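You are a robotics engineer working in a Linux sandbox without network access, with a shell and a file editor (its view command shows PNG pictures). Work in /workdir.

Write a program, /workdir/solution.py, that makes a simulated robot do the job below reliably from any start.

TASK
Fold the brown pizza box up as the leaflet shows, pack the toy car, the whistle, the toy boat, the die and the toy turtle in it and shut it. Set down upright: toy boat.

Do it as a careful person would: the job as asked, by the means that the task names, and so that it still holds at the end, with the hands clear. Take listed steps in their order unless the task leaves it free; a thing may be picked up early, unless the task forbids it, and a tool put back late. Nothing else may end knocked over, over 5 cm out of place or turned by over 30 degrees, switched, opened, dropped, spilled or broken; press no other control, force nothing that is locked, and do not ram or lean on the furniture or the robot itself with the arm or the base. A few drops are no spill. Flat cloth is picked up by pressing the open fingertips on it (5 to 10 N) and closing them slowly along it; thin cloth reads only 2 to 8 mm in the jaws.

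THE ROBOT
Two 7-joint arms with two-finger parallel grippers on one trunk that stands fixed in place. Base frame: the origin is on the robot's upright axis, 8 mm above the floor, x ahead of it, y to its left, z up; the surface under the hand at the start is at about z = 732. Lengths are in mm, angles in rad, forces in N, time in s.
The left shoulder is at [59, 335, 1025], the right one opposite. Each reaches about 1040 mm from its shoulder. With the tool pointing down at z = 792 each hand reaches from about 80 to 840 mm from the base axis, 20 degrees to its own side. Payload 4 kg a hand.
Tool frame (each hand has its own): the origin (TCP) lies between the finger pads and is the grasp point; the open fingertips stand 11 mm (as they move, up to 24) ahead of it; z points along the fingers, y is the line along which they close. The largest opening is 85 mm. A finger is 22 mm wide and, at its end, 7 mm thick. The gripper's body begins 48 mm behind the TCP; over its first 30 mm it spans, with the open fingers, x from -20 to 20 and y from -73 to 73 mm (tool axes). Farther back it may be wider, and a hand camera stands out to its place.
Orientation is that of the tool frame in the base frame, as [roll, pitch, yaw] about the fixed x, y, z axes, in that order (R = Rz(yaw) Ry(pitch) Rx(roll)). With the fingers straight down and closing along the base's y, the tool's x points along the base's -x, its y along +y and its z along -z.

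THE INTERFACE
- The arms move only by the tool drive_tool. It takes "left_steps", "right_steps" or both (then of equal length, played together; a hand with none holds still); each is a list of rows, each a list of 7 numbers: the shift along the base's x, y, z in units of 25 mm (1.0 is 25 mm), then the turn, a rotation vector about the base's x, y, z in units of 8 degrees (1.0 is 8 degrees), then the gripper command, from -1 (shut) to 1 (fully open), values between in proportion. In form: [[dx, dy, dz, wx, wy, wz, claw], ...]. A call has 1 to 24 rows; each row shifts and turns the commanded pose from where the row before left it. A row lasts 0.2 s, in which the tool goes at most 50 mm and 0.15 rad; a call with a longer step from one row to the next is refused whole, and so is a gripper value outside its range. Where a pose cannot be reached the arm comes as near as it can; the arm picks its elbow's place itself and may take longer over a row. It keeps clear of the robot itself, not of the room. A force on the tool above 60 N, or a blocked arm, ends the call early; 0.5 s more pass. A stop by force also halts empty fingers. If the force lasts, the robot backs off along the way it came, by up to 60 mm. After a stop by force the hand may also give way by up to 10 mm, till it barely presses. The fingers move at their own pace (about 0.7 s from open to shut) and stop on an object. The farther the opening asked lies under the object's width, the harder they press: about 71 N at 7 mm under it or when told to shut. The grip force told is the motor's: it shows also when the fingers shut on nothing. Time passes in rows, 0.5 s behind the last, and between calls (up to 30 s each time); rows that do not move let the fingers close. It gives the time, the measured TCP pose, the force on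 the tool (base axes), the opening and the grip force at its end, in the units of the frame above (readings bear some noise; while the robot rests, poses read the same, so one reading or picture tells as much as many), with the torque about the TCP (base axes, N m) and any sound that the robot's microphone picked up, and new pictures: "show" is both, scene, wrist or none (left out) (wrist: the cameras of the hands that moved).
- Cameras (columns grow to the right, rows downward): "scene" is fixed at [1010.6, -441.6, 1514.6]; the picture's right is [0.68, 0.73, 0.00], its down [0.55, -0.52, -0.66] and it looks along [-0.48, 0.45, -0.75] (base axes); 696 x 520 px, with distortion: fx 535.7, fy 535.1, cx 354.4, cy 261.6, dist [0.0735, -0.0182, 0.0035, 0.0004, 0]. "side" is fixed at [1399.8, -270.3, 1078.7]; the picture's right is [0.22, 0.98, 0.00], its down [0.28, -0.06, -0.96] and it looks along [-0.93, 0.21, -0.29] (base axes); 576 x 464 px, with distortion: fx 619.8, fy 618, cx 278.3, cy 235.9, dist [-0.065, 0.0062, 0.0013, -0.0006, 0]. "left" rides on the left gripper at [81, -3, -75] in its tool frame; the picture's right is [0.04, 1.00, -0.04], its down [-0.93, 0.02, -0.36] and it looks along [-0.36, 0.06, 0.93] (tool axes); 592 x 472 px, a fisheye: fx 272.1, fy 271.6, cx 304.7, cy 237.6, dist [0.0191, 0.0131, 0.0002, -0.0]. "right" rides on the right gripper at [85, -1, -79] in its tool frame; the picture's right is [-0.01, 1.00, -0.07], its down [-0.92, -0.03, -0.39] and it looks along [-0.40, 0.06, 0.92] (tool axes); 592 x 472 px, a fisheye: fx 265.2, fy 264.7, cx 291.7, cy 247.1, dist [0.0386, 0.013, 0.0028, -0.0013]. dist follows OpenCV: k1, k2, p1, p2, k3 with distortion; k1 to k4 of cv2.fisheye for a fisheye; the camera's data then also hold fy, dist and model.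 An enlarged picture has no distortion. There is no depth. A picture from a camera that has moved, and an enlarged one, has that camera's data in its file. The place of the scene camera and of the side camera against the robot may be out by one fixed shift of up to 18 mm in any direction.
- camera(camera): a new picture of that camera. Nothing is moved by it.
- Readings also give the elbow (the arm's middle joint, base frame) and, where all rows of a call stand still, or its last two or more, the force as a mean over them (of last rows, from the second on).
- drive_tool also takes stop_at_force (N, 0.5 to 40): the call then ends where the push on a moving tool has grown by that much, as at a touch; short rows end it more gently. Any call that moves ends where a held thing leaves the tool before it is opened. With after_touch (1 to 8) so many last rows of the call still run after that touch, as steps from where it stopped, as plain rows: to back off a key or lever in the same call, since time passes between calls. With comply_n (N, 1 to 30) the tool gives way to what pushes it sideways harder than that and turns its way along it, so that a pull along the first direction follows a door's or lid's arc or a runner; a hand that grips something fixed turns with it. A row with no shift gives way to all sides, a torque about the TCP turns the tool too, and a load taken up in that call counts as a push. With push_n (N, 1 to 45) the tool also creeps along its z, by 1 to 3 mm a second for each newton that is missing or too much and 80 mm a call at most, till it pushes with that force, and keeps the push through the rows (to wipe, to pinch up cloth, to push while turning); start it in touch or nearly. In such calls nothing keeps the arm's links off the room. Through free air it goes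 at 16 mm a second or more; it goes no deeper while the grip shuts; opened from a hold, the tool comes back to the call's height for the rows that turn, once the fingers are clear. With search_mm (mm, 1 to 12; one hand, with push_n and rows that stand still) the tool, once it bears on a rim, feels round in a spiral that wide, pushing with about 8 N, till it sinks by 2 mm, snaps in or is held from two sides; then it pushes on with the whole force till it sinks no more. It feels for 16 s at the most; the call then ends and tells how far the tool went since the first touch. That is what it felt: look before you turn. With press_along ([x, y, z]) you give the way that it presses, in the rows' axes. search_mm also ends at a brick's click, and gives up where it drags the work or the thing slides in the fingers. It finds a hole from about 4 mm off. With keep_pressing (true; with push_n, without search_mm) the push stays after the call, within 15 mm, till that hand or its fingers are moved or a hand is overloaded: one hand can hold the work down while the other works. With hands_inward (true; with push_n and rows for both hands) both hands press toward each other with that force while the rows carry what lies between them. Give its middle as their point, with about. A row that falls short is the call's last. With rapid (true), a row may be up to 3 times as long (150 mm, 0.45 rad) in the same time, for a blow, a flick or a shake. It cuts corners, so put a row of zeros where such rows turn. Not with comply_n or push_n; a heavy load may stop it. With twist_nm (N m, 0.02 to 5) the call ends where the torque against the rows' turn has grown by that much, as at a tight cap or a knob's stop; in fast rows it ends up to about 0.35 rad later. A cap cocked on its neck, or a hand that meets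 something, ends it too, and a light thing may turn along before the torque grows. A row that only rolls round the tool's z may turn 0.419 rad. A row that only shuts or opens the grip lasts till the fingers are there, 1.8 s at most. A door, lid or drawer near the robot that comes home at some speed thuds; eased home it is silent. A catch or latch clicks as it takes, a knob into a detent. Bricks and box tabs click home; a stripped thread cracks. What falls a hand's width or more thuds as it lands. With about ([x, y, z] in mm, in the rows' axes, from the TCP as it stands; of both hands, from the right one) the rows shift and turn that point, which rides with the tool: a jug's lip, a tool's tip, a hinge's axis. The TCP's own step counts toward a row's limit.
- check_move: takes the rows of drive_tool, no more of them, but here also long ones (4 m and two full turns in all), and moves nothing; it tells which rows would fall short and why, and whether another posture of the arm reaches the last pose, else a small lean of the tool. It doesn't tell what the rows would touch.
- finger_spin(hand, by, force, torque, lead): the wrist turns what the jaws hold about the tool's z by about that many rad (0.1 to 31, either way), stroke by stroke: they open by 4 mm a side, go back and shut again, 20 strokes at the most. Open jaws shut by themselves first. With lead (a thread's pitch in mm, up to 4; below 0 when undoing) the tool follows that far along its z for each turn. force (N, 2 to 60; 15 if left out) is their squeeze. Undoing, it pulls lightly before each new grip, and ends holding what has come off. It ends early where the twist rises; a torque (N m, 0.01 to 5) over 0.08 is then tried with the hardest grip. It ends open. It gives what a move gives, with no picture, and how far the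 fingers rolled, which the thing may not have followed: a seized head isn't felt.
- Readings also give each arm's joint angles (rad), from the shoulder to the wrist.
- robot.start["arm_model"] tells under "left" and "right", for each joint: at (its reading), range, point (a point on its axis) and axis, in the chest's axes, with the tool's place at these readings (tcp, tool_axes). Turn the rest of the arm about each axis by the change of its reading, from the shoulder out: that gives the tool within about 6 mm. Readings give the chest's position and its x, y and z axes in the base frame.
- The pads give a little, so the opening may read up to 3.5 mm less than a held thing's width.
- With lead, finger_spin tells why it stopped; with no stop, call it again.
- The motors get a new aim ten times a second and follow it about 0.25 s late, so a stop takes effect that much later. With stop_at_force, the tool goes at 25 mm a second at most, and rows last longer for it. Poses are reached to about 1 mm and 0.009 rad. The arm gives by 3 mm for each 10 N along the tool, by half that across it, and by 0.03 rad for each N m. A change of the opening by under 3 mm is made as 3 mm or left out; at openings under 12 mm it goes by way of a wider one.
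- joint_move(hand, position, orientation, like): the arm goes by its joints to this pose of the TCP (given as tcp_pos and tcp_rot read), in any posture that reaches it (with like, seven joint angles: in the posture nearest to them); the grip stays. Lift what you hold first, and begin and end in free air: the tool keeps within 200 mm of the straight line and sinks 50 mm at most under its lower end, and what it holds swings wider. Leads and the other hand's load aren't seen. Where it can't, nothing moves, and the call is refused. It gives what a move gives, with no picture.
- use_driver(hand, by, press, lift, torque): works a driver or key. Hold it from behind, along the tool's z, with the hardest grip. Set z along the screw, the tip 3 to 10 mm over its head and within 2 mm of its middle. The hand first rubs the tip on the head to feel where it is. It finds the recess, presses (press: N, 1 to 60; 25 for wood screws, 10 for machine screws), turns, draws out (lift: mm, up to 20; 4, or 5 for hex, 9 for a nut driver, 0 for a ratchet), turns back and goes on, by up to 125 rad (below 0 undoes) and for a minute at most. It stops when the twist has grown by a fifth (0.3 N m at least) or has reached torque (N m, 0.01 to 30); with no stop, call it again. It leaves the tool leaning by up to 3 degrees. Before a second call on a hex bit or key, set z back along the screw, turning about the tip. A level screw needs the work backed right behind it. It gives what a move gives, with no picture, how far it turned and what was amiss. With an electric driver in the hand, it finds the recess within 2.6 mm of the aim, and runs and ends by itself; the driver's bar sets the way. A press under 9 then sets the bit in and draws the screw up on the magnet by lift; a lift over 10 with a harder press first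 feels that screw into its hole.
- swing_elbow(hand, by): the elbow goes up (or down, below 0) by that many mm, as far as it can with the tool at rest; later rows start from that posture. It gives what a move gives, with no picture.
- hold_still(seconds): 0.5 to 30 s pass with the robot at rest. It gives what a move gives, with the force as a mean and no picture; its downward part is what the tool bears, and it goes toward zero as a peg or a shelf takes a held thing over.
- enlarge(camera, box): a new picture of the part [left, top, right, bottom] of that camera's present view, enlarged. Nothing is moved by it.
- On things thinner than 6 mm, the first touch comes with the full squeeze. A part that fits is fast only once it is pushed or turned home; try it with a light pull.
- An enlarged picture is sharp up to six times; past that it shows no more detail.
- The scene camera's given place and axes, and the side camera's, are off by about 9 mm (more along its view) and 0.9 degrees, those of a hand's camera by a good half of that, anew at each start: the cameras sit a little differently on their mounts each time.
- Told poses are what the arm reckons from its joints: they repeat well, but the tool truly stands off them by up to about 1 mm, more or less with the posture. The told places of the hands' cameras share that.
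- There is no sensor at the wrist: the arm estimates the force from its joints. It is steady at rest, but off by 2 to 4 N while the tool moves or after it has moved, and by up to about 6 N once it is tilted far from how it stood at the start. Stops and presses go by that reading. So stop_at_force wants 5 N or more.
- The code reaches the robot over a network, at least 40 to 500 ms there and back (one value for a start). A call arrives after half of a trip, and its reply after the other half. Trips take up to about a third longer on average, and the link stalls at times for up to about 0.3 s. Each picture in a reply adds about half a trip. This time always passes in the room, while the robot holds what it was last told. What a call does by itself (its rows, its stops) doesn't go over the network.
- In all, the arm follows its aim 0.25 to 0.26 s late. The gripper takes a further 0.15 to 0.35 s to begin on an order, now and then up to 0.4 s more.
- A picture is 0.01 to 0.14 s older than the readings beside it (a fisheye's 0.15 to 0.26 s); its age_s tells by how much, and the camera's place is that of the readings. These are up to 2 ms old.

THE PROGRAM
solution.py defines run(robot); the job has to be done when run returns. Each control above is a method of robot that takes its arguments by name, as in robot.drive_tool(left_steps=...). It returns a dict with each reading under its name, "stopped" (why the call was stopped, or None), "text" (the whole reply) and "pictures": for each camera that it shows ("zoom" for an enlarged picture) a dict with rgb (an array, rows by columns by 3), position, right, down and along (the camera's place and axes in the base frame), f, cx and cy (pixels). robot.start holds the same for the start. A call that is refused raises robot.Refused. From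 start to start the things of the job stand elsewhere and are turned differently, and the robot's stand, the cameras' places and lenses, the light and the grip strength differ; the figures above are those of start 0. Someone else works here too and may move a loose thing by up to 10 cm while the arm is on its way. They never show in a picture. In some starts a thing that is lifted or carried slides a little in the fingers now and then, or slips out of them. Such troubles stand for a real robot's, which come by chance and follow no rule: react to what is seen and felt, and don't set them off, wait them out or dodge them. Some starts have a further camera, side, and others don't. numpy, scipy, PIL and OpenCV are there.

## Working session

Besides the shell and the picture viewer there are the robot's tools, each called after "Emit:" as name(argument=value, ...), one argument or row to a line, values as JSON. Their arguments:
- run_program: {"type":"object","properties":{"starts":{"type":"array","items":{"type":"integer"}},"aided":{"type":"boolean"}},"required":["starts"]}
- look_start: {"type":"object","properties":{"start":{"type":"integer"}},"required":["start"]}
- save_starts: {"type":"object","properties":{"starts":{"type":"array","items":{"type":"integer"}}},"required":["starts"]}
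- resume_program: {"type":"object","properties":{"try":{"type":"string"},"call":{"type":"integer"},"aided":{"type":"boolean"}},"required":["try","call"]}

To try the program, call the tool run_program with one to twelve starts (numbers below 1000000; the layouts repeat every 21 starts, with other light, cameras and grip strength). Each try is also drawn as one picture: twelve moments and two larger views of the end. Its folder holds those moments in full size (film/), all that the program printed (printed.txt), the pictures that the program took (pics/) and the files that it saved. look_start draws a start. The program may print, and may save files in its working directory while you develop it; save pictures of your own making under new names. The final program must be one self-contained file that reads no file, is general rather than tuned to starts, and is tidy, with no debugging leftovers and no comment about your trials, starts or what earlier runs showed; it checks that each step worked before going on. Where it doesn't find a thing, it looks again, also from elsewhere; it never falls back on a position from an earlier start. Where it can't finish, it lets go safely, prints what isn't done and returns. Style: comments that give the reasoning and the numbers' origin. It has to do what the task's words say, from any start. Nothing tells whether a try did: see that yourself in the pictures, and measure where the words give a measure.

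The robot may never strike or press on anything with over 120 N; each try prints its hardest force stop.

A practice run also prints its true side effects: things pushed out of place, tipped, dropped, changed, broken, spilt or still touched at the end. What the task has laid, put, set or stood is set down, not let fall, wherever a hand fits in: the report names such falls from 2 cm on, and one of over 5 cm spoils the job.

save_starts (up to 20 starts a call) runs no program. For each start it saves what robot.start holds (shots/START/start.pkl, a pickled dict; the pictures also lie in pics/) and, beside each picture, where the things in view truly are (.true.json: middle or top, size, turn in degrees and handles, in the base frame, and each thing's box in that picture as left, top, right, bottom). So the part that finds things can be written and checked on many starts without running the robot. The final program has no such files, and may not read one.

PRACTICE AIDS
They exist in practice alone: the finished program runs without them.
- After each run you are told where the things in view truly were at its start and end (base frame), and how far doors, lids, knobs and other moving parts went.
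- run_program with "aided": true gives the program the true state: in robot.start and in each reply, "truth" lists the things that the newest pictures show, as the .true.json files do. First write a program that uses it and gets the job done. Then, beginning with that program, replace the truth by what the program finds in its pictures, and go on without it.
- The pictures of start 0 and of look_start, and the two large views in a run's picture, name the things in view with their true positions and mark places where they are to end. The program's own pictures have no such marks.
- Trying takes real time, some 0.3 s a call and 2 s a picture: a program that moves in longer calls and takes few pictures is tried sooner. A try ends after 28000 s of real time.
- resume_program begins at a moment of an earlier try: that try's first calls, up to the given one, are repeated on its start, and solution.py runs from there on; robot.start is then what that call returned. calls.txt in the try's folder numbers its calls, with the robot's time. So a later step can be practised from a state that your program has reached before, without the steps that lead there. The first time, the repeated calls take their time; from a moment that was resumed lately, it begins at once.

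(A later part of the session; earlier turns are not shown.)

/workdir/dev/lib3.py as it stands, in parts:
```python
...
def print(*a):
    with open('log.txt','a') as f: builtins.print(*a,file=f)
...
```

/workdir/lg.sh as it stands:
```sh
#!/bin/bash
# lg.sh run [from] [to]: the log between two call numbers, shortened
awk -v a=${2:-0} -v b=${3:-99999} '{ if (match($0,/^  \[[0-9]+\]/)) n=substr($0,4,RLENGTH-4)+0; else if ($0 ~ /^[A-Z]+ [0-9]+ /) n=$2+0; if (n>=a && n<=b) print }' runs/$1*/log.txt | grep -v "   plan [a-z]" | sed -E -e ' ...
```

```bash
cd /workdir; cat dev/src/d_eyes.py
```

```text
# ---------------------------------------------------------------------------------------
# The eyes.

def outline_samples(outline, spacing=6):
    """Points along an outline that runs anticlockwise, and its direction at each."""
    points, ways = [], []
    for a, b in zip(outline, outline[1:] + outline[:1]):
        a, b = vec(*a, CARD / 2), vec(*b, CARD / 2)
        count = int(np.linalg.norm(b - a) / spacing)
        points += [a + (b - a) * (k + 0.5) / count for k in range(count)]
        ways += [unit(b - a)] * count
    return np.array(points), np.array(ways)


SAMPLES = {name: outline_samples(panel[3]) for name, panel in PANELS.items()}
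OWNERS = np.repeat(np.arange(len(PANELS)), [len(points) for points, _ in SAMPLES.values()])
FOREIGN = np.arange(len(PANELS))[:, None] != OWNERS   # for each panel, the other panels' points


def box_edges(frames, eye=None):
    """The outlines of those faces that look towards the eye: points, and directions that run
    anticlockwise as seen from there. With no eye, the outlines in the card's middle."""
    points, ways = [], []
    for name, (axes, shift) in frames.items():
        facing = 0 if eye is None else np.sign((eye - shift) @ axes[:, 2] - CARD / 2)
        points.append((SAMPLES[name][0] + facing * CARD / 2 * Z) @ axes.T + shift)
        ways.append((facing or 1) * SAMPLES[name][1] @ axes.T)
    return np.vstack(points), np.vstack(ways)


def box_normals(frames):
    return np.array([axes[:, 2] for axes, _ in frames.values()])[OWNERS]


def free_edges(box):
    """Which outline points are edges: cuts and folded creases, where no card goes straight on."""
    frames, blocks = box.frames(), Blocks(box.blocks())
    points, ways = box_edges(frames)
    beyond = blocks.local(points + 4 * np.cross(ways, box_normals(frames)))
    return ~((abs(beyond) < blocks.halves[:, None]).all(axis=2) & FOREIGN).any(axis=0)


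class Picture:
    """A picture with its camera. The camera's mount holds how far it truly sits off its told
    place: a shift and a rotation vector in degrees, both in its own axes."""

    def __init__(self, camera, data, arms, mounts):
        self.camera, self.data, self.mounts = camera, data, mounts
        # In logarithms, an edge is as strong in the shade as in the light.
        self.logs = cv2.GaussianBlur(np.log(data['rgb'].astype(np.float32) + 20), (0, 0), 0.8)
        self.robot = np.zeros(self.logs.shape[:2], np.uint8)
        for hand in HANDS:
            self.mask_arm(arms, hand)
        self.grains, self.dark = {}, None

    def mask_arm(self, arms, hand):
        tcp, axes = arms.measured(hand)
        fingers = finger_points(arms.opening(hand) + 0.2)
        parts = [tcp + fingers[(fingers[:, 1] * side > 0) & (abs(fingers[:, 2] - z) < 20)] @ axes.T
                 for side in (1, -1) for z in (10, -15, -40, -65)]
        if hand != self.camera:
            ball = np.array([unit(vec(*way)) for way in itertools.product((-1, 0, 1), repeat=3) if any(way)])
            parts += [middle + 1.15 * radius * ball for middle, radius in zip(arms.balls(hand), RADII)]
        for part in parts:
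            if (part.mean(axis=0) - self.eye) @ self.data['along'] > 0:
                hull = cv2.convexHull(np.clip(self.project(part), -3000, 3000).astype(np.int32))
                cv2.fillConvexPoly(self.robot, hull, 1)

    def place(self):
        told = np.stack([self.data[axis] for axis in ('right', 'down', 'along')], axis=1)
        mount = self.mounts[self.camera]
        return (self.data['position'] + told @ mount[:3],
                told @ Rotation.from_rotvec(np.radians(mount[3:])).as_matrix())

    @property
    def eye(self):
        return self.place()[0]

    def project(self, points):
        eye, axes = self.place()
        data, (x, y, z) = self.data, np.moveaxis((points - eye) @ axes, -1, 0)
        if data.get('model') == 'fisheye':
            radius = np.hypot(x, y) + 1e-9
            angle = np.arctan2(radius, z)
            x, y = np.array([x, y]) * angle * np.polyval([*data['dist'][::-1], 1], angle ** 2) / radius
        else:
            x, y = np.clip(np.array([x, y]) / np.maximum(z, 1), -1.2, 1.2)
            k1, k2, p1, p2, k3 = data.get('dist', np.zeros(5))
            r2 = x * x + y * y
            swell = np.polyval([k3, k2, k1, 1], r2) + 2 * (p1 * y + p2 * x)
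            x, y = x * swell + p2 * r2, y * swell + p1 * r2
        return np.stack([data['f'] * x + data['cx'], data.get('fy', data['f']) * y + data['cy']], axis=-1)

    def edges(self, points, ways):
        """The pixels of outline points, and the way out of their face there."""
        pixels = self.project(points)
        along = self.project(points + ways) - pixels
        return pixels, along[..., ::-1] * (-1, 1) / (np.linalg.norm(along, axis=-1, keepdims=True) + 1e-9)

    @staticmethod
    def sample(image, pixels, outside=0):
        return cv2.remap(image, pixels.astype(np.float32), None, cv2.INTER_LINEAR, borderValue=outside)

    def faces(self, box):
        """Which of the box's outline points are edges that no card hides."""
        points, _ = box_edges(box.frames(), self.eye)
        return free_edges(box) & ~(Blocks(box.blocks()).hide(points, self.eye) & FOREIGN).any(axis=0)

    def shows(self, box):
        """Which of those are in the picture, and not behind the robot."""
        pixels = self.project(box_edges(box.frames(), self.eye)[0])
        return self.faces(box) & (self.sample(self.robot, pixels[None], outside=1)[0] == 0)

    def from_above(self, places, box):
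        """The picture redrawn on a level grid of places, and where it has them in plain sight."""
        pixels = self.project(places)
        return (self.sample(self.data['rgb'], pixels),
                (self.sample(self.robot, pixels, outside=1) == 0) & ~self.behind_card(places, box))

    def behind_card(self, places, box):
        hidden = Blocks(box.blocks()).hide(places.reshape(-1, 3), self.eye)
        return hidden.any(axis=0).reshape(places.shape[:2])

    def grain(self, blur):
        """Which way the picture's edges run, as cosine and sine of twice their normal's angle, and
        blurred by so many pixels. Steps in brightness of under a tenth hardly count."""
        logs = cv2.GaussianBlur(self.logs, (0, 0), 0.1 + blur / 2)
        dx, dy = (cv2.Sobel(logs, cv2.CV_32F, *order, scale=np.hypot(0.8, blur / 2) / 8)
                  for order in ((1, 0), (0, 1)))
        strength = (dx * dx + dy * dy).sum(axis=2, keepdims=True) + 0.044 ** 2
        grain = np.dstack([(dx * dx - dy * dy).sum(axis=2), 2 * (dx * dy).sum(axis=2)]) / strength
        return cv2.GaussianBlur(grain * (self.robot[..., None] == 0), (0, 0), 0.1 + 0.8 * blur)

    def match(self, points, ways, blur=0):
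        """For each outline point, how well the picture's grain runs along it: 1 on a clear edge,
        0 on average elsewhere. A blur (mm) lets edges count that lie about so far off."""
        pixels, normals = self.edges(points, ways)
        if blur not in self.grains:
            self.grains[blur] = self.grain(blur * self.data['f'] / np.linalg.norm(points.mean(axis=(0, 1)) - self.eye))
        grain, (x, y) = self.sample(self.grains[blur], pixels), np.moveaxis(normals, -1, 0)
        return grain[..., 0] * (x * x - y * y) + grain[..., 1] * 2 * x * y

    def fluted(self, points, ways):
        """For each outline point, how plainly the dark dashes of a cut edge's flutes pass by it."""
        if self.dark is None:
            scale = self.data['f'] / np.linalg.norm(points.mean(axis=0) - self.eye)
            patch = cv2.getStructuringElement(cv2.MORPH_ELLIPSE, (2 * int(1 + 2.5 * scale) + 1,) * 2)
            dips = cv2.morphologyEx(self.logs.mean(axis=2), cv2.MORPH_BLACKHAT, patch)
            self.dark = cv2.GaussianBlur(dips ** 2 / (dips ** 2 + 0.2 ** 2), (0, 0), 0.8 * scale)
        along = np.linspace(-4, 4, 7)[:, None, None]
        return np.ptp(self.sample(self.dark, self.project(points + along * ways)), axis=0)

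    def nearest_edges(self, points, ways, reach):
        """For each outline point, the pixel of the picture's edge within reach (mm), and a normal
        as long as that edge is to be trusted. Card is mostly lighter than what lies beyond it:
        the table, or its own dark flutes."""
        pixels, normals = self.edges(points, ways)
        scale = np.maximum(1, self.data['f'] / np.linalg.norm(points - self.eye, axis=1, keepdims=True))
        parts, out = np.linspace(-1, 1, 33), (normals * scale)[:, None]
        places = pixels[:, None] + out * reach * parts[:, None]
        fall = self.sample(self.logs, places - out / 2) - self.sample(self.logs, places + out / 2)
        strength = np.linalg.norm(fall, axis=2) * np.where(fall.sum(axis=2) > 0, 1, 0.4)
        peak = (strength > np.roll(strength, 1, axis=1)) & (strength >= np.roll(strength, -1, axis=1))
        trust = (peak & (abs(parts) < 1)) * strength ** 2 / (strength ** 2 + 0.08 ** 2)
        best = np.arange(len(points)), np.argmax(trust * np.exp(-parts ** 2), axis=1)
        return places[best], normals / scale * (trust / (1 + 4 * parts ** 2))[best][:, None]


def search(sights, middle, reach, step, turns):
    """Try outlines at every shift within reach and every turn about their middle. The sights
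    are (picture, points, ways). Gives the best shift and turn."""
    steps = np.arange(-reach, reach + 1, step)
    shifts = np.array(list(itertools.product(steps, steps, [0])), float)
    scores = []
    for spin in turns:
        about = turn(Z, spin).T
        scores.append(sum(picture.match((points - middle) @ about + middle + shifts[:, None],
                                        ways @ about, step / 2).sum(axis=1) for picture, points, ways in sights))
    best_turn, best_shift = np.unravel_index(np.argmax(scores), np.shape(scores))
    return shifts[best_shift], turns[best_turn]


DEBUG = []  #DEV


def grid(middle, reach, step):
    steps = np.arange(-reach, reach + 1, step)
    return middle + steps[None, :, None] * X + steps[:, None, None] * Y


def purity(rgb, name):
    """How strongly each pixel has a toy's hue. The root keeps its shaded faces in."""
    return np.maximum(0, (np.sqrt(rgb + 10.0) @ np.transpose(TOYS[name][1])).min(axis=2)).astype(np.float32)


def widened(mask, by):
    patch = cv2.getStructuringElement(cv2.MORPH_ELLIPSE, (2 * by + 1,) * 2)
    return cv2.dilate(mask.astype(np.uint8), patch) > 0


def cut_out(rgb, seen, card, name):
    """How much of each pixel belongs to the toy in the middle, and how strong its hue is.

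    Table and card each have a little of some toys' hues; that is taken off. Blur mixes the toy's
    rim with this ground, and glare pales its top. So the hue only gives the toy's core. Round
    that, what counts is how far a colour is off the ground's, in any shade.
    """
    hue, roots = purity(rgb, name), np.sqrt(rgb + 10.0)
    ground_hue, ground = np.zeros_like(hue), np.zeros_like(roots)
    for part in sorted(filter(np.any, (seen & card, seen & ~card)), key=lambda part: np.median(hue[part])):
        ground_hue[widened(part, 4)] = np.percentile(hue[part], 55)
        ground[widened(part, 4)] = unit(np.median(roots[part], axis=0))
    hue = cv2.GaussianBlur((hue - ground_hue) * seen, (0, 0), 1.5)
    strongest = cv2.GaussianBlur(hue, (0, 0), 2.5)[35:-35, 35:-35].max()
    if strongest < 0.4:
        return None, 0
    core = hue > 0.4 * strongest
    toy = np.median(roots[core], axis=0)
    apart = toy - ground * (ground @ toy)[..., None]
    share = np.maximum(3 * (roots * apart).sum(axis=2) / (apart @ toy + 1e-9), 4.5 * hue / strongest)
    share = (np.clip(share - 0.7, 0, 1) * widened(core, 8) * seen).astype(np.float32)
    return cv2.morphologyEx(share, cv2.MORPH_CLOSE, np.ones((7, 7))) * seen, strongest


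def match_toy(name, near, pictures, box):
    """Fit a toy's silhouette to its hue within 20 mm of a place. Gives how well the two overlap,
    from 0 to 1 and less for a faint hue, and the toy."""
    level, window, half = 10, 62, 42
    near = box.floor_under(near)
    places, sights, faint = grid(near + level * Z, window, 1), [], 0
    for picture in pictures:
        rgb, seen = picture.from_above(places, box)
        if seen[half:-half, half:-half].mean() > 0.4:
            ray = picture.eye - near
            card = picture.behind_card(picture.eye + (places - picture.eye) * (1 + (level + CARD) / ray[2]), box)
            coloured, strongest = cut_out(rgb, seen, card, name)
            faint = min(1, max(faint, strongest / 2.5))
            if strongest:
                sights.append((coloured, seen.astype(np.float32), ray / ray[2],
                               min(strongest, 2) * picture.data['f'] * ray[2] ** 2 / np.linalg.norm(ray) ** 3))
                DEBUG.append((rgb, coloured, strongest))  #DEV
    best = 0, None
    for yaw in range(0, 360, 4) if sights else ():
        both = either = 1e-9
        for coloured, seen, slant, weight in sights:
            shape = np.zeros((2 * half + 1,) * 2, np.float32)
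            for part in TOYS[name][2]:
                corners = part @ turn(Z, yaw).T
                flat = (corners - slant * (corners[:, 2:] - level))[:, :2] + half
                cv2.fillConvexPoly(shape, cv2.convexHull((8 * flat).astype(np.int32)), 1, shift=3)
            overlap, area = (cv2.matchTemplate(image, shape, cv2.TM_CCORR) for image in (coloured, seen))
            both += weight * overlap
            either += weight * np.maximum(400, area + coloured.sum() - overlap)
        _, score, _, at = cv2.minMaxLoc(faint * both / either)
        if score > best[0]:
            best = score, Toy(name, near + vec(*at, 0) - (window - half) * (X + Y), yaw)
    return best


def likely_spots(name, places, allowed, pictures, box):
    """The four allowed places, on a grid of 3 mm, with most of a toy's hue in a patch of its size."""
    views = [picture.from_above(places + 10 * Z, box) for picture in pictures]
    hue = sum(purity(rgb, name) * seen for rgb, seen in views) / np.maximum(1, sum(seen for _, seen in views))
    blobs = (cv2.GaussianBlur(hue, (0, 0), 3) - 1.3 * cv2.GaussianBlur(hue, (0, 0), 9)) * allowed
    for _ in range(4):
        spot = places.reshape(-1, 3)[blobs.argmax()]
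        blobs[np.linalg.norm(places - spot, axis=2) < 30] = -np.inf
        yield spot


class Eyes:
    """Keeps track of the box, the toys and the leaflet."""

    def __init__(self, robot, arms):
        self.robot, self.arms = robot, arms
        self.box, self.toys, self.mounts, self.whole_scene = None, {}, {}, None
        self.leaflet, self.leaflet_foot, self.leaflet_yaw = None, None, None
        self.calibrated = False
        self.views = {}   # pictures of the flat blank, each with where it has its edges

    def picture(self, camera, reply=None):
        reply = reply or self.robot.camera(camera=camera)
        return Picture(camera, *reply['pictures'].values(), self.arms, self.mounts)

    def close_up(self, middle, radius):
        """The scene camera's view, enlarged round a place."""
        scene = self.whole_scene
        size = vec(*scene.robot.shape[::-1])
        half = size * min(0.5, radius * scene.data['f'] / np.linalg.norm(middle - scene.eye) / size[0])
        pixel = np.clip(scene.project(middle), half, size - half)
        frame = np.r_[pixel - half, pixel + half].astype(int).tolist()
        return self.picture('scene', self.robot.enlarge(camera='scene', box=frame))

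    def pictures(self, middle, radius):
        """A close-up of a place, and what the hands see. The pause is for the cameras' lag."""
        self.arms.wait(0.5)
        return [self.close_up(middle, radius), *map(self.picture, HANDS)]

    def agreement(self, pictures):
        """How well the model's edges lie on those in the pictures: 0.5 to 0.9 if they do."""
        matches = []
        for picture in pictures:
            points, ways = box_edges(self.box.frames(), picture.eye)
            matches.extend(picture.match(points[None], ways)[0, picture.shows(self.box)])
        return sum(matches) / max(60, len(matches))

    def seek_box(self, pictures, reach, step, turns):
        box = self.box
        sights = [(picture, *(part[picture.faces(box)][::3] for part in box_edges(box.frames(), picture.eye)))
                  for picture in pictures]
        shift, spin = search(sights, box.origin, reach, step, turns)
        self.box = Box(box.origin + shift, box.yaw + spin, box.folds)

    def targets(self, picture, reach):
        """Where a picture has the edges that it should show of the box, if any."""
        shown = picture.shows(self.box)
        points, ways = (part[shown] for part in box_edges(self.box.frames(), picture.eye))
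        return [(picture, shown, *picture.nearest_edges(points, ways, reach))] if shown.any() else []

    def fit(self, pictures, reaches, folds=(), cameras=(), height=0.01):
        """Pull the model's edges onto the pictures' by least squares, taking edges from ever less
        far off (mm). The box's place is free, and so are the named folds and cameras' mounts, each
        within its spread; the cameras' spreads are the robot's data."""
        first, mounts = self.box, dict(self.mounts)
        spreads = np.concatenate([(30, 30, height, 10), [6] * len(folds), *(
            np.repeat((3, 0.35) if camera in HANDS else (12, 0.6), 3) for camera in cameras)])

        def change(by):
            by = by * spreads
            self.box = Box(first.origin + by[:3], first.yaw + by[3], first.folds)
            for name, degrees in zip(folds, by[4:]):
                self.box.folds[name] += degrees
            self.mounts.update(zip(cameras, by[4 + len(folds):].reshape(-1, 6)))
            return self.box.frames()

        def misses(by):
            frames = change(by)
            return np.concatenate([by * reach] + [
                ((picture.project(box_edges(frames, picture.eye)[0][shown]) - goals) * pull).sum(axis=1)
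                for picture, shown, goals, pull in targets])

        best = np.concatenate([np.zeros(4 + len(folds)), *(mounts[camera] for camera in cameras)]) / spreads
        for reach in reaches:
            change(best)
            targets = [target for picture in pictures
                       for target in self.views.get(picture) or self.targets(picture, reach)]
            miss = misses(best)
            slopes = [(misses(best + 0.001 * one) - miss) / 0.001 for one in np.eye(len(best))]
            best = best - np.linalg.lstsq(np.transpose(slopes), miss, rcond=None)[0]
        change(best)

    def find_blank(self, picture, guesses, *range_of_search):
        """Seek the flat blank round each guess, and say whether the best fit is a good one."""
        found = {}
        for self.box in guesses:
            self.seek_box([picture], *range_of_search)
            self.fit([picture], (16, 11, 7, 5, 3), height=10)
            found[self.agreement([picture])] = self.box
        self.box = found[max(found)]
        self.fit([picture], (4, 3, 2), cameras=[picture.camera], height=10)
        return self.agreement([picture]) > 0.55

    def first_look(self):
        """Find the flat blank anywhere in front of the robot, and the leaflet to the left of it."""
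        self.mounts = {camera: np.zeros(6) for camera in self.robot.start['pictures']}
        pictures = {camera: self.picture(camera) for camera in self.mounts}
        self.whole_scene, self.views, self.toys = pictures['scene'], {}, {}
        was, guesses = self.box, [Box(vec(560, -80, 735), yaw) for yaw in range(0, 360, 45)]
        if not any(self.find_blank(pictures[camera], guesses, 264, 12, np.arange(0, 45, 3.75))
                   for camera in ('scene', *HANDS)):
            self.box = was
            raise Failed('the flat box is not to be seen')
        self.find_leaflet(pictures.values(), self.box.origin + 240 * Y, 0, 192, 16, range(-24, 25, 3))

    def find_leaflet(self, pictures, foot, yaw, *range_of_search):
        axes = leaflet_block(foot, yaw)[1]
        points, ways = outline_samples(whole([(210, 0), (210, 328)]), 15)
        shift, spin = search([(picture, foot + points @ axes.T, ways @ axes.T) for picture in pictures],
                             foot, *range_of_search)
        self.leaflet_foot, self.leaflet_yaw = foot + shift, yaw + spin
        self.leaflet = leaflet_block(foot + shift, yaw + spin)

    def keep_view(self, camera):
        """Take a view of the blank and find its edges, whatever that camera is off by."""
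        self.arms.wait(0.5)
        view = self.picture(camera)
        guesses = [Box(self.box.origin + z * Z, self.box.yaw) for z in range(-30, 31, 15)]
        if not self.find_blank(view, guesses, 48, 8, range(-4, 5, 2)):
            raise Failed(f'the {camera} camera does not show the flat box')
        self.views[view] = self.targets(view, 2)

    def calibrate(self, table=None):
        """Fit blank and cameras to all kept views. The table's height is free till it has been felt."""
        if table:
            self.box.origin[2] = table
        self.fit(self.views, (2, 2, 2), cameras=('scene', *HANDS), height=0.01 if table else 20)
        self.scores = [self.agreement([view]) for view in self.views]  #DEV
        if min(self.agreement([view]) for view in self.views) < 0.45:
            raise Failed('the views of the flat box do not agree')
        self.find_leaflet(self.views, self.leaflet_foot * (1, 1, 0) + self.box.origin * Z, self.leaflet_yaw,
                          42, 6, range(-4, 5))
        for name in TOYS:
            self.seek_toy(name, self.views)
        self.calibrated = table is not None

    def measure_fold(self, name, pictures):
        """Try a crease at all angles, and take the one that puts the edges beyond it on those in
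        the pictures. A cut edge that faces a camera is best known by its flutes. A panel seen
        edge-on counts for little, as it falls in line with its own crease."""
        box, scores, beyond = self.box, {}, {name}
        expected, (_, crease, out, _) = box.folds[name], PANELS[name]
        for panel, (parent, *_) in PANELS.items():
            if parent in beyond:
                beyond.add(panel)
        moving = np.concatenate([((points - crease) @ out > 8) & (panel in beyond)
                                 for panel, (points, _) in SAMPLES.items()])
        angles = range(-12, 121, 2)
        if name == 'lid':   # the lines printed on it would pass for its front edge
            moving &= abs(box_edges(box.frames())[1] @ box.x) < 0.9
            angles = range(70, 97, 2) if box.folds['back'] > 70 else range(6, 61, 2)
        for box.folds[name] in angles:
            frames = box.frames()
            (middles, ways), normals = box_edges(frames), box_normals(frames)
            score = -abs(box.folds[name] - expected) / 15
            for picture in pictures:
                rays = (picture.eye - middles) / np.linalg.norm(picture.eye - middles, axis=1, keepdims=True)
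                edges = picture.match(box_edges(frames, picture.eye)[0][None], ways, 2)[0]
                edges *= np.minimum(1, 4 * abs((rays * normals).sum(axis=1)))
                flutes = picture.fluted(middles, ways) * ((rays * np.cross(ways, normals)).sum(axis=1) > 0.1)
                score += (edges + 4 * flutes - 0.1)[moving & picture.shows(box)].sum()
            scores[score] = box.folds[name]
        box.folds[name] = scores[max(scores)]
        self.curve = scores  #DEV

    def move_box(self, was, box):
        """Take the box to stand at a new place, with the toys that were in it."""
        self.box = box
        for name, toy in self.toys.items():
            if was.over_base(toy.foot):
                self.toys[name] = Toy(name, box(*was.local(toy.foot)), toy.yaw + box.yaw - was.yaw)

    def look(self, expect=()):
        """Find the box again, and measure the creases of which new angles are expected. If it is
        not where it was left, it is sought as far round as someone may have moved it."""
        pictures, was, found = self.pictures(self.box(0, 60, 30), 290), self.box, {}
        raised = [name for name in ('back', 'lid') if was.folds[name]]
        for moved in (False, True):
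            self.box = Box(was.origin, was.yaw, was.folds | dict(expect))
            if moved:
                self.seek_box(pictures, 120, 8, range(-36, 37, 3))
            if raised:
                self.measure_fold(raised[-1], pictures)
            self.seek_box(pictures, 9, 3, range(-3, 4))
            self.fit(pictures, (4, 3, 2, 2), raised)
            found[self.agreement(pictures)] = self.box
            if max(found) > 0.52:
                break
        self.scores = list(found)  #DEV
        self.last = pictures  #DEV
        if max(found) < 0.35:
            self.box = was
            raise Failed('the box is not to be seen')
        self.move_box(was, found[max(found)])
        for name in expect:
            self.measure_fold(name, pictures)

    def seek_toy(self, name, pictures):
        """Look for a toy where it was, then as far round as someone may have moved it; or all over
        the table, which ends at the leaflet, if it has no place yet. Says whether it is seen."""
        was = self.toys.get(name)
        score, toy = match_toy(name, was.foot, pictures, self.box) if was else (0, None)
        if score < 0.7 or np.linalg.norm(toy.foot - was.foot) > 12:
            places = grid(was.foot, 150, 3) if was else grid(self.box.origin, 450, 3)
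            spots = likely_spots(name, places, places[..., 1] < self.leaflet_foot[1] + 60, pictures, self.box)
            score, toy = max([(score, toy)] + [match_toy(name, spot, pictures, self.box) for spot in spots],
                             key=lambda match: match[0])
        self.scores = score  #DEV
        if score > 0.5:
            self.toys[name] = toy
        return score > 0.5

    def find_toys(self, names):
        """Look for these toys, and give the names of those that are not seen."""
        feet = [self.toys[name].foot for name in names if name in self.toys] or [self.box.origin]
        radius = np.linalg.norm(np.ptp(feet, axis=0)) / 2 + (170 if set(names) <= set(self.toys) else 600)
        pictures = self.pictures((np.min(feet, axis=0) + np.max(feet, axis=0)) / 2, radius)
        return [name for name in names if not self.seek_toy(name, pictures)]

    def funnel(self):
        """Where the boat's red funnel is, from its foot: the place that is red from all sides."""
        boat = self.toys['toy boat']
        places = np.vstack([grid(boat.foot + z * Z, 26, 2) for z in range(4, 31, 2)])
        views = [picture.from_above(places, self.box) for picture in self.pictures(boat.foot, 130)]
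        red = sum(seen * (np.minimum(purity(rgb, 'whistle'), 5) - 3) for rgb, seen in views)
        aboard = Blocks([boat.block()]).distance(places.reshape(-1, 3)) < 4
        return places.reshape(-1, 3)[aboard][np.argsort(red.ravel()[aboard])[-12:]].mean(axis=0) - boat.foot
```

```bash
cd /workdir; python3 -c "
from PIL import Image
import glob
fs=sorted(glob.glob('runs/059_start2015/pics/*_zoom.png'))
ims=[Image.open(f).convert('RGB') for f in fs]
print([ (f[-12:],i.size) for f,i in zip(fs,ims)])
W=500;H=400
o=Image.new('RGB',(W*4,H*2))
for k,i in enumerate(ims): o.paste(i.resize((W,H)),((k%4)*W,(k//4)*H))
o.save('/tmp/m.png')
"; cat runs/059_start2015/printed.txt | head -30; W=170 ./lg.sh 059_start2015 | tail -60
```

```text
[('249_zoom.png', (696, 517)), ('270_zoom.png', (696, 517)), ('274_zoom.png', (696, 517)), ('280_zoom.png', (696, 517)), ('283_zoom.png', (696, 517)), ('285_zoom.png', (696, 517)), ('291_zoom.png', (696, 517))]
0.0
 [213] hover<park l [403. 85.1 321.6] err [2. -0.7 1.6] F [1.4 0.5 1.1] g 0.0 box[596, -113, 733] 106 t0 fr=89 ri=81 in=98
 [214] turn_round<fold_flap r [-39.5 -78.4 82.3] err [0.5 -0.4 0.3] F [0.3 -0.2 -0.6] g 36.4 box[596, -113, 733] 106 t0 fr=89 ri=81 in=98
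LOOK 218 326s cpu0 [596.2 -112.7 730.9] 106.6 ag[58.] err[0.2 0.3] 0.6 
 [219] turn_round<fold_flap r [-39.5 -78.2 22.2] err [0.6 0. 0.2] F [-1.2 -1.1 1.6] g 36.4 box[596, -113, 733] 106 t0 fr=89 ri=81 in=98
 [220] pinch<turn_round r [-38.7 -77.9 22.2] err [1.3 0.3 0.2] F [-1.2 -0.9 0.5] g 9.5 box[596, -113, 733] 106 t0 fr=90 ri=81 in=100
 [221] turn_round<fold_flap r [-67. -51.3 54. ] err [0.1 0.2 -0.3] F [0.6 -1. -0.9] g 9.5 box[584, -124, 775] 90 t8 fr=90 ri=81 in=100
 [224] fold_flap l [133.7 183.4 95. ] err [-0.3 -1.2 0.5] F [1.2 -0.3 0.6] g 85.3 box[583, -123, 776] 90 t8 fr=90 ri=81 in=100 li=-1
 [225] fold_flap l [133.7 184.2 34.5] err [-0.3 -0.4 0. ] F [-0.2 0.5 0.8] g 85.3 box[583, -123, 776] 90 t8 fr=90 ri=81 in=100 li=-1
 [226] fold_flap l [105.9 183.5 34.7] err [-0.1 -1.1 0.2] F [1.2 0.4 0.7] g 85.3 box[583, -123, 776] 90 t8 fr=90 ri=81 in=100 li=-1
 [227] fold_flap r [-40.3 -76.9 22.3] err [-0.3 1.1 0.3] F [-0.5 0.7 0.4] g 9.5 box[581, -125, 735] 91 t2 fr=90 ri=81 in=100 li=8 w+=1
 [228] fold_flap l [106.8 173. 51.9] err [0.8 -0.2 0.2] F [3.6 1.4 -0.1] g 85.3 box[583, -125, 735] 91 t1 fr=90 ri=81 in=100 li=11 w+=2
 [229] fold_flap l [106.6 158. 66.1] err [0.6 0.9 1.4] F [3.4 5. 1.3] g 85.3 box[585, -126, 733] 90 t0 fr=90 ri=81 in=100 li=15 w+=3
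 [230] fold_flap l [106.6 140.3 77. ] err [0.6 0.6 2. ] F [5.3 4.5 3.9] g 85.7 box[586, -127, 733] 90 t0 fr=90 ri=81 in=100 li=29 w+=3
 [231] fold_flap l [106.9 121.4 84.7] err [0.9 -0.4 2.3] F [4.5 3.7 4.1] g 85.3 box[586, -127, 733] 90 t0 fr=90 ri=81 in=100 li=48 w+=3
 [232] fold_flap l [107.1 102.2 89. ] err [1.1 -1.5 2. ] F [2.3 2.9 3.7] g 85.3 box[584, -126, 733] 90 t0 fr=90 ri=81 in=100 li=62 w+=3
 [233] fold_flap l [105.7 84. 89.9] err [-0.3 -1.6 0.9] F [0.5 2.3 3. ] g 85.3 box[583, -124, 733] 90 t0 fr=90 ri=81 in=100 w+=3
 [234] fold_flap l [106.2 68.6 93.8] err [0.2 -0.8 0.2] F [2. 2.2 1.1] g 85.3 box[584, -124, 733] 90 t0 fr=90 ri=81 in=100 w+=3
ZOOM box[584, -124, 733] 90 t0 fr=90 ri=81 in=100 w+=3
 [236] fold_flap l [106.5 51.6 96.2] err [0.5 -1.2 -0.1] F [1.9 2.5 2.1] g 85.3 box[583, -123, 734] 90 t1 fr=90 ri=81 in=100 w+=3
 [237] fold_flap l [106.3 35.1 97.1] err [0.3 -0.8 0.3] F [1.3 2.3 1.9] g 85.3 box[584, -123, 734] 90 t1 fr=90 ri=81 in=100 w+=3
 [238] fold_flap l [106.4 46.4 97.4] err [0.4 -1.6 0.5] F [1.2 1.5 1.2] g 70.4 box[584, -123, 734] 90 t1 fr=90 ri=81 in=100 w+=3
ZOOM box[584, -123, 734] 90 t1 fr=90 ri=81 in=100 w+=3
 [240] fold_flap l [106.1 54.9 97.3] err [0.1 -0.6 0.5] F [1.1 2.6 0.9] g 55.8 box[584, -123, 734] 90 t1 fr=90 ri=81 in=100 w+=3
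 [241] fold_flap l [106.4 62.3 96.9] err [0.4 -0.7 0. ] F [0.8 1.9 0. ] g 40.8 box[584, -123, 734] 90 t1 fr=90 ri=81 in=100 w+=3
 [242] fold_flap l [106.3 67.1 97. ] err [0.3 -0.9 0.1] F [0.7 1.9 0.2] g 29.6 box[584, -123, 734] 90 t1 fr=90 ri=81 in=100 li=76 w+=3
 [243] fold_flap l [106. 72.2 97.3] err [0. -0.8 0.4] F [1. 2.2 0.2] g 19.7 box[583, -123, 734] 90 t1 fr=90 ri=81 in=100 li=76 w+=3
 [244] fold_flap l [89.4 72.1 160.3] err [-0.6 -0.9 0.3] F [0.7 1.5 0.8] g 19.7 box[583, -123, 734] 90 t1 fr=90 ri=81 in=100 li=70 w+=2
ZOOM box[583, -123, 734] 90 t1 fr=90 ri=81 in=100 li=70 w+=2
 [246] fold_flap l [61.9 71.8 188.1] err [-0.1 -1.2 0.1] F [0.2 1.2 0.8] g 19.7 box[583, -123, 734] 90 t0 fr=90 ri=81 in=100 li=70 w+=2
 [247] fold_flap l [47.9 72. 206.7] err [-0.1 -1. 0.7] F [0.8 1.1 1.3] g 19.7 box[583, -123, 733] 90 t0 fr=90 ri=81 in=100 li=69 w+=2
ZOOM box[583, -123, 733] 90 t0 fr=90 ri=81 in=100 li=69 w+=2
 [249] fold_flap l [24.7 71.3 210.6] err [-0.3 -1.7 -0.4] F [-0.4 0.5 0.8] g 19.7 box[583, -123, 733] 90 t0 fr=90 ri=81 in=100 ba=11
ZOOM box[583, -123, 733] 90 t0 fr=90 ri=81 in=100 ba=11 li=69 w+=2
 [251] fold_flap l [24.5 75.4 210.9] err [-0.5 -1.6 -0.1] F [-0.5 0.1 1.1] g 11.6 box[583, -123, 733] 90 t0 fr=90 ri=81 in=100 ba=11
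 [252] fold_flap l [24.7 78.7 211.4] err [-0.3 -1.3 0.4] F [-0.7 -0.1 0.6] g 5.4 box[583, -123, 733] 90 t0 fr=90 ri=81 in=100 ba=11
 [253] fold_flap l [24.4 80.2 211.8] err [-0.6 -1.3 0.8] F [-0.3 -0.3 1.1] g 0.0 box[583, -123, 733] 90 t0 fr=90 ri=81 in=100 ba=11
 [254] pinch<fold_flap l [24.4 80.2 211.7] err [-0.6 -1.3 0.7] F [-0.6 -0.1 1. ] g 0.0 box[583, -123, 733] 90 t0 fr=90 ri=81 in=100 ba=11
74.7
STUCK the left hand did not get hold of the flap run:2228 > main:2254 > fold_flap:1719 > pinch:1168
```

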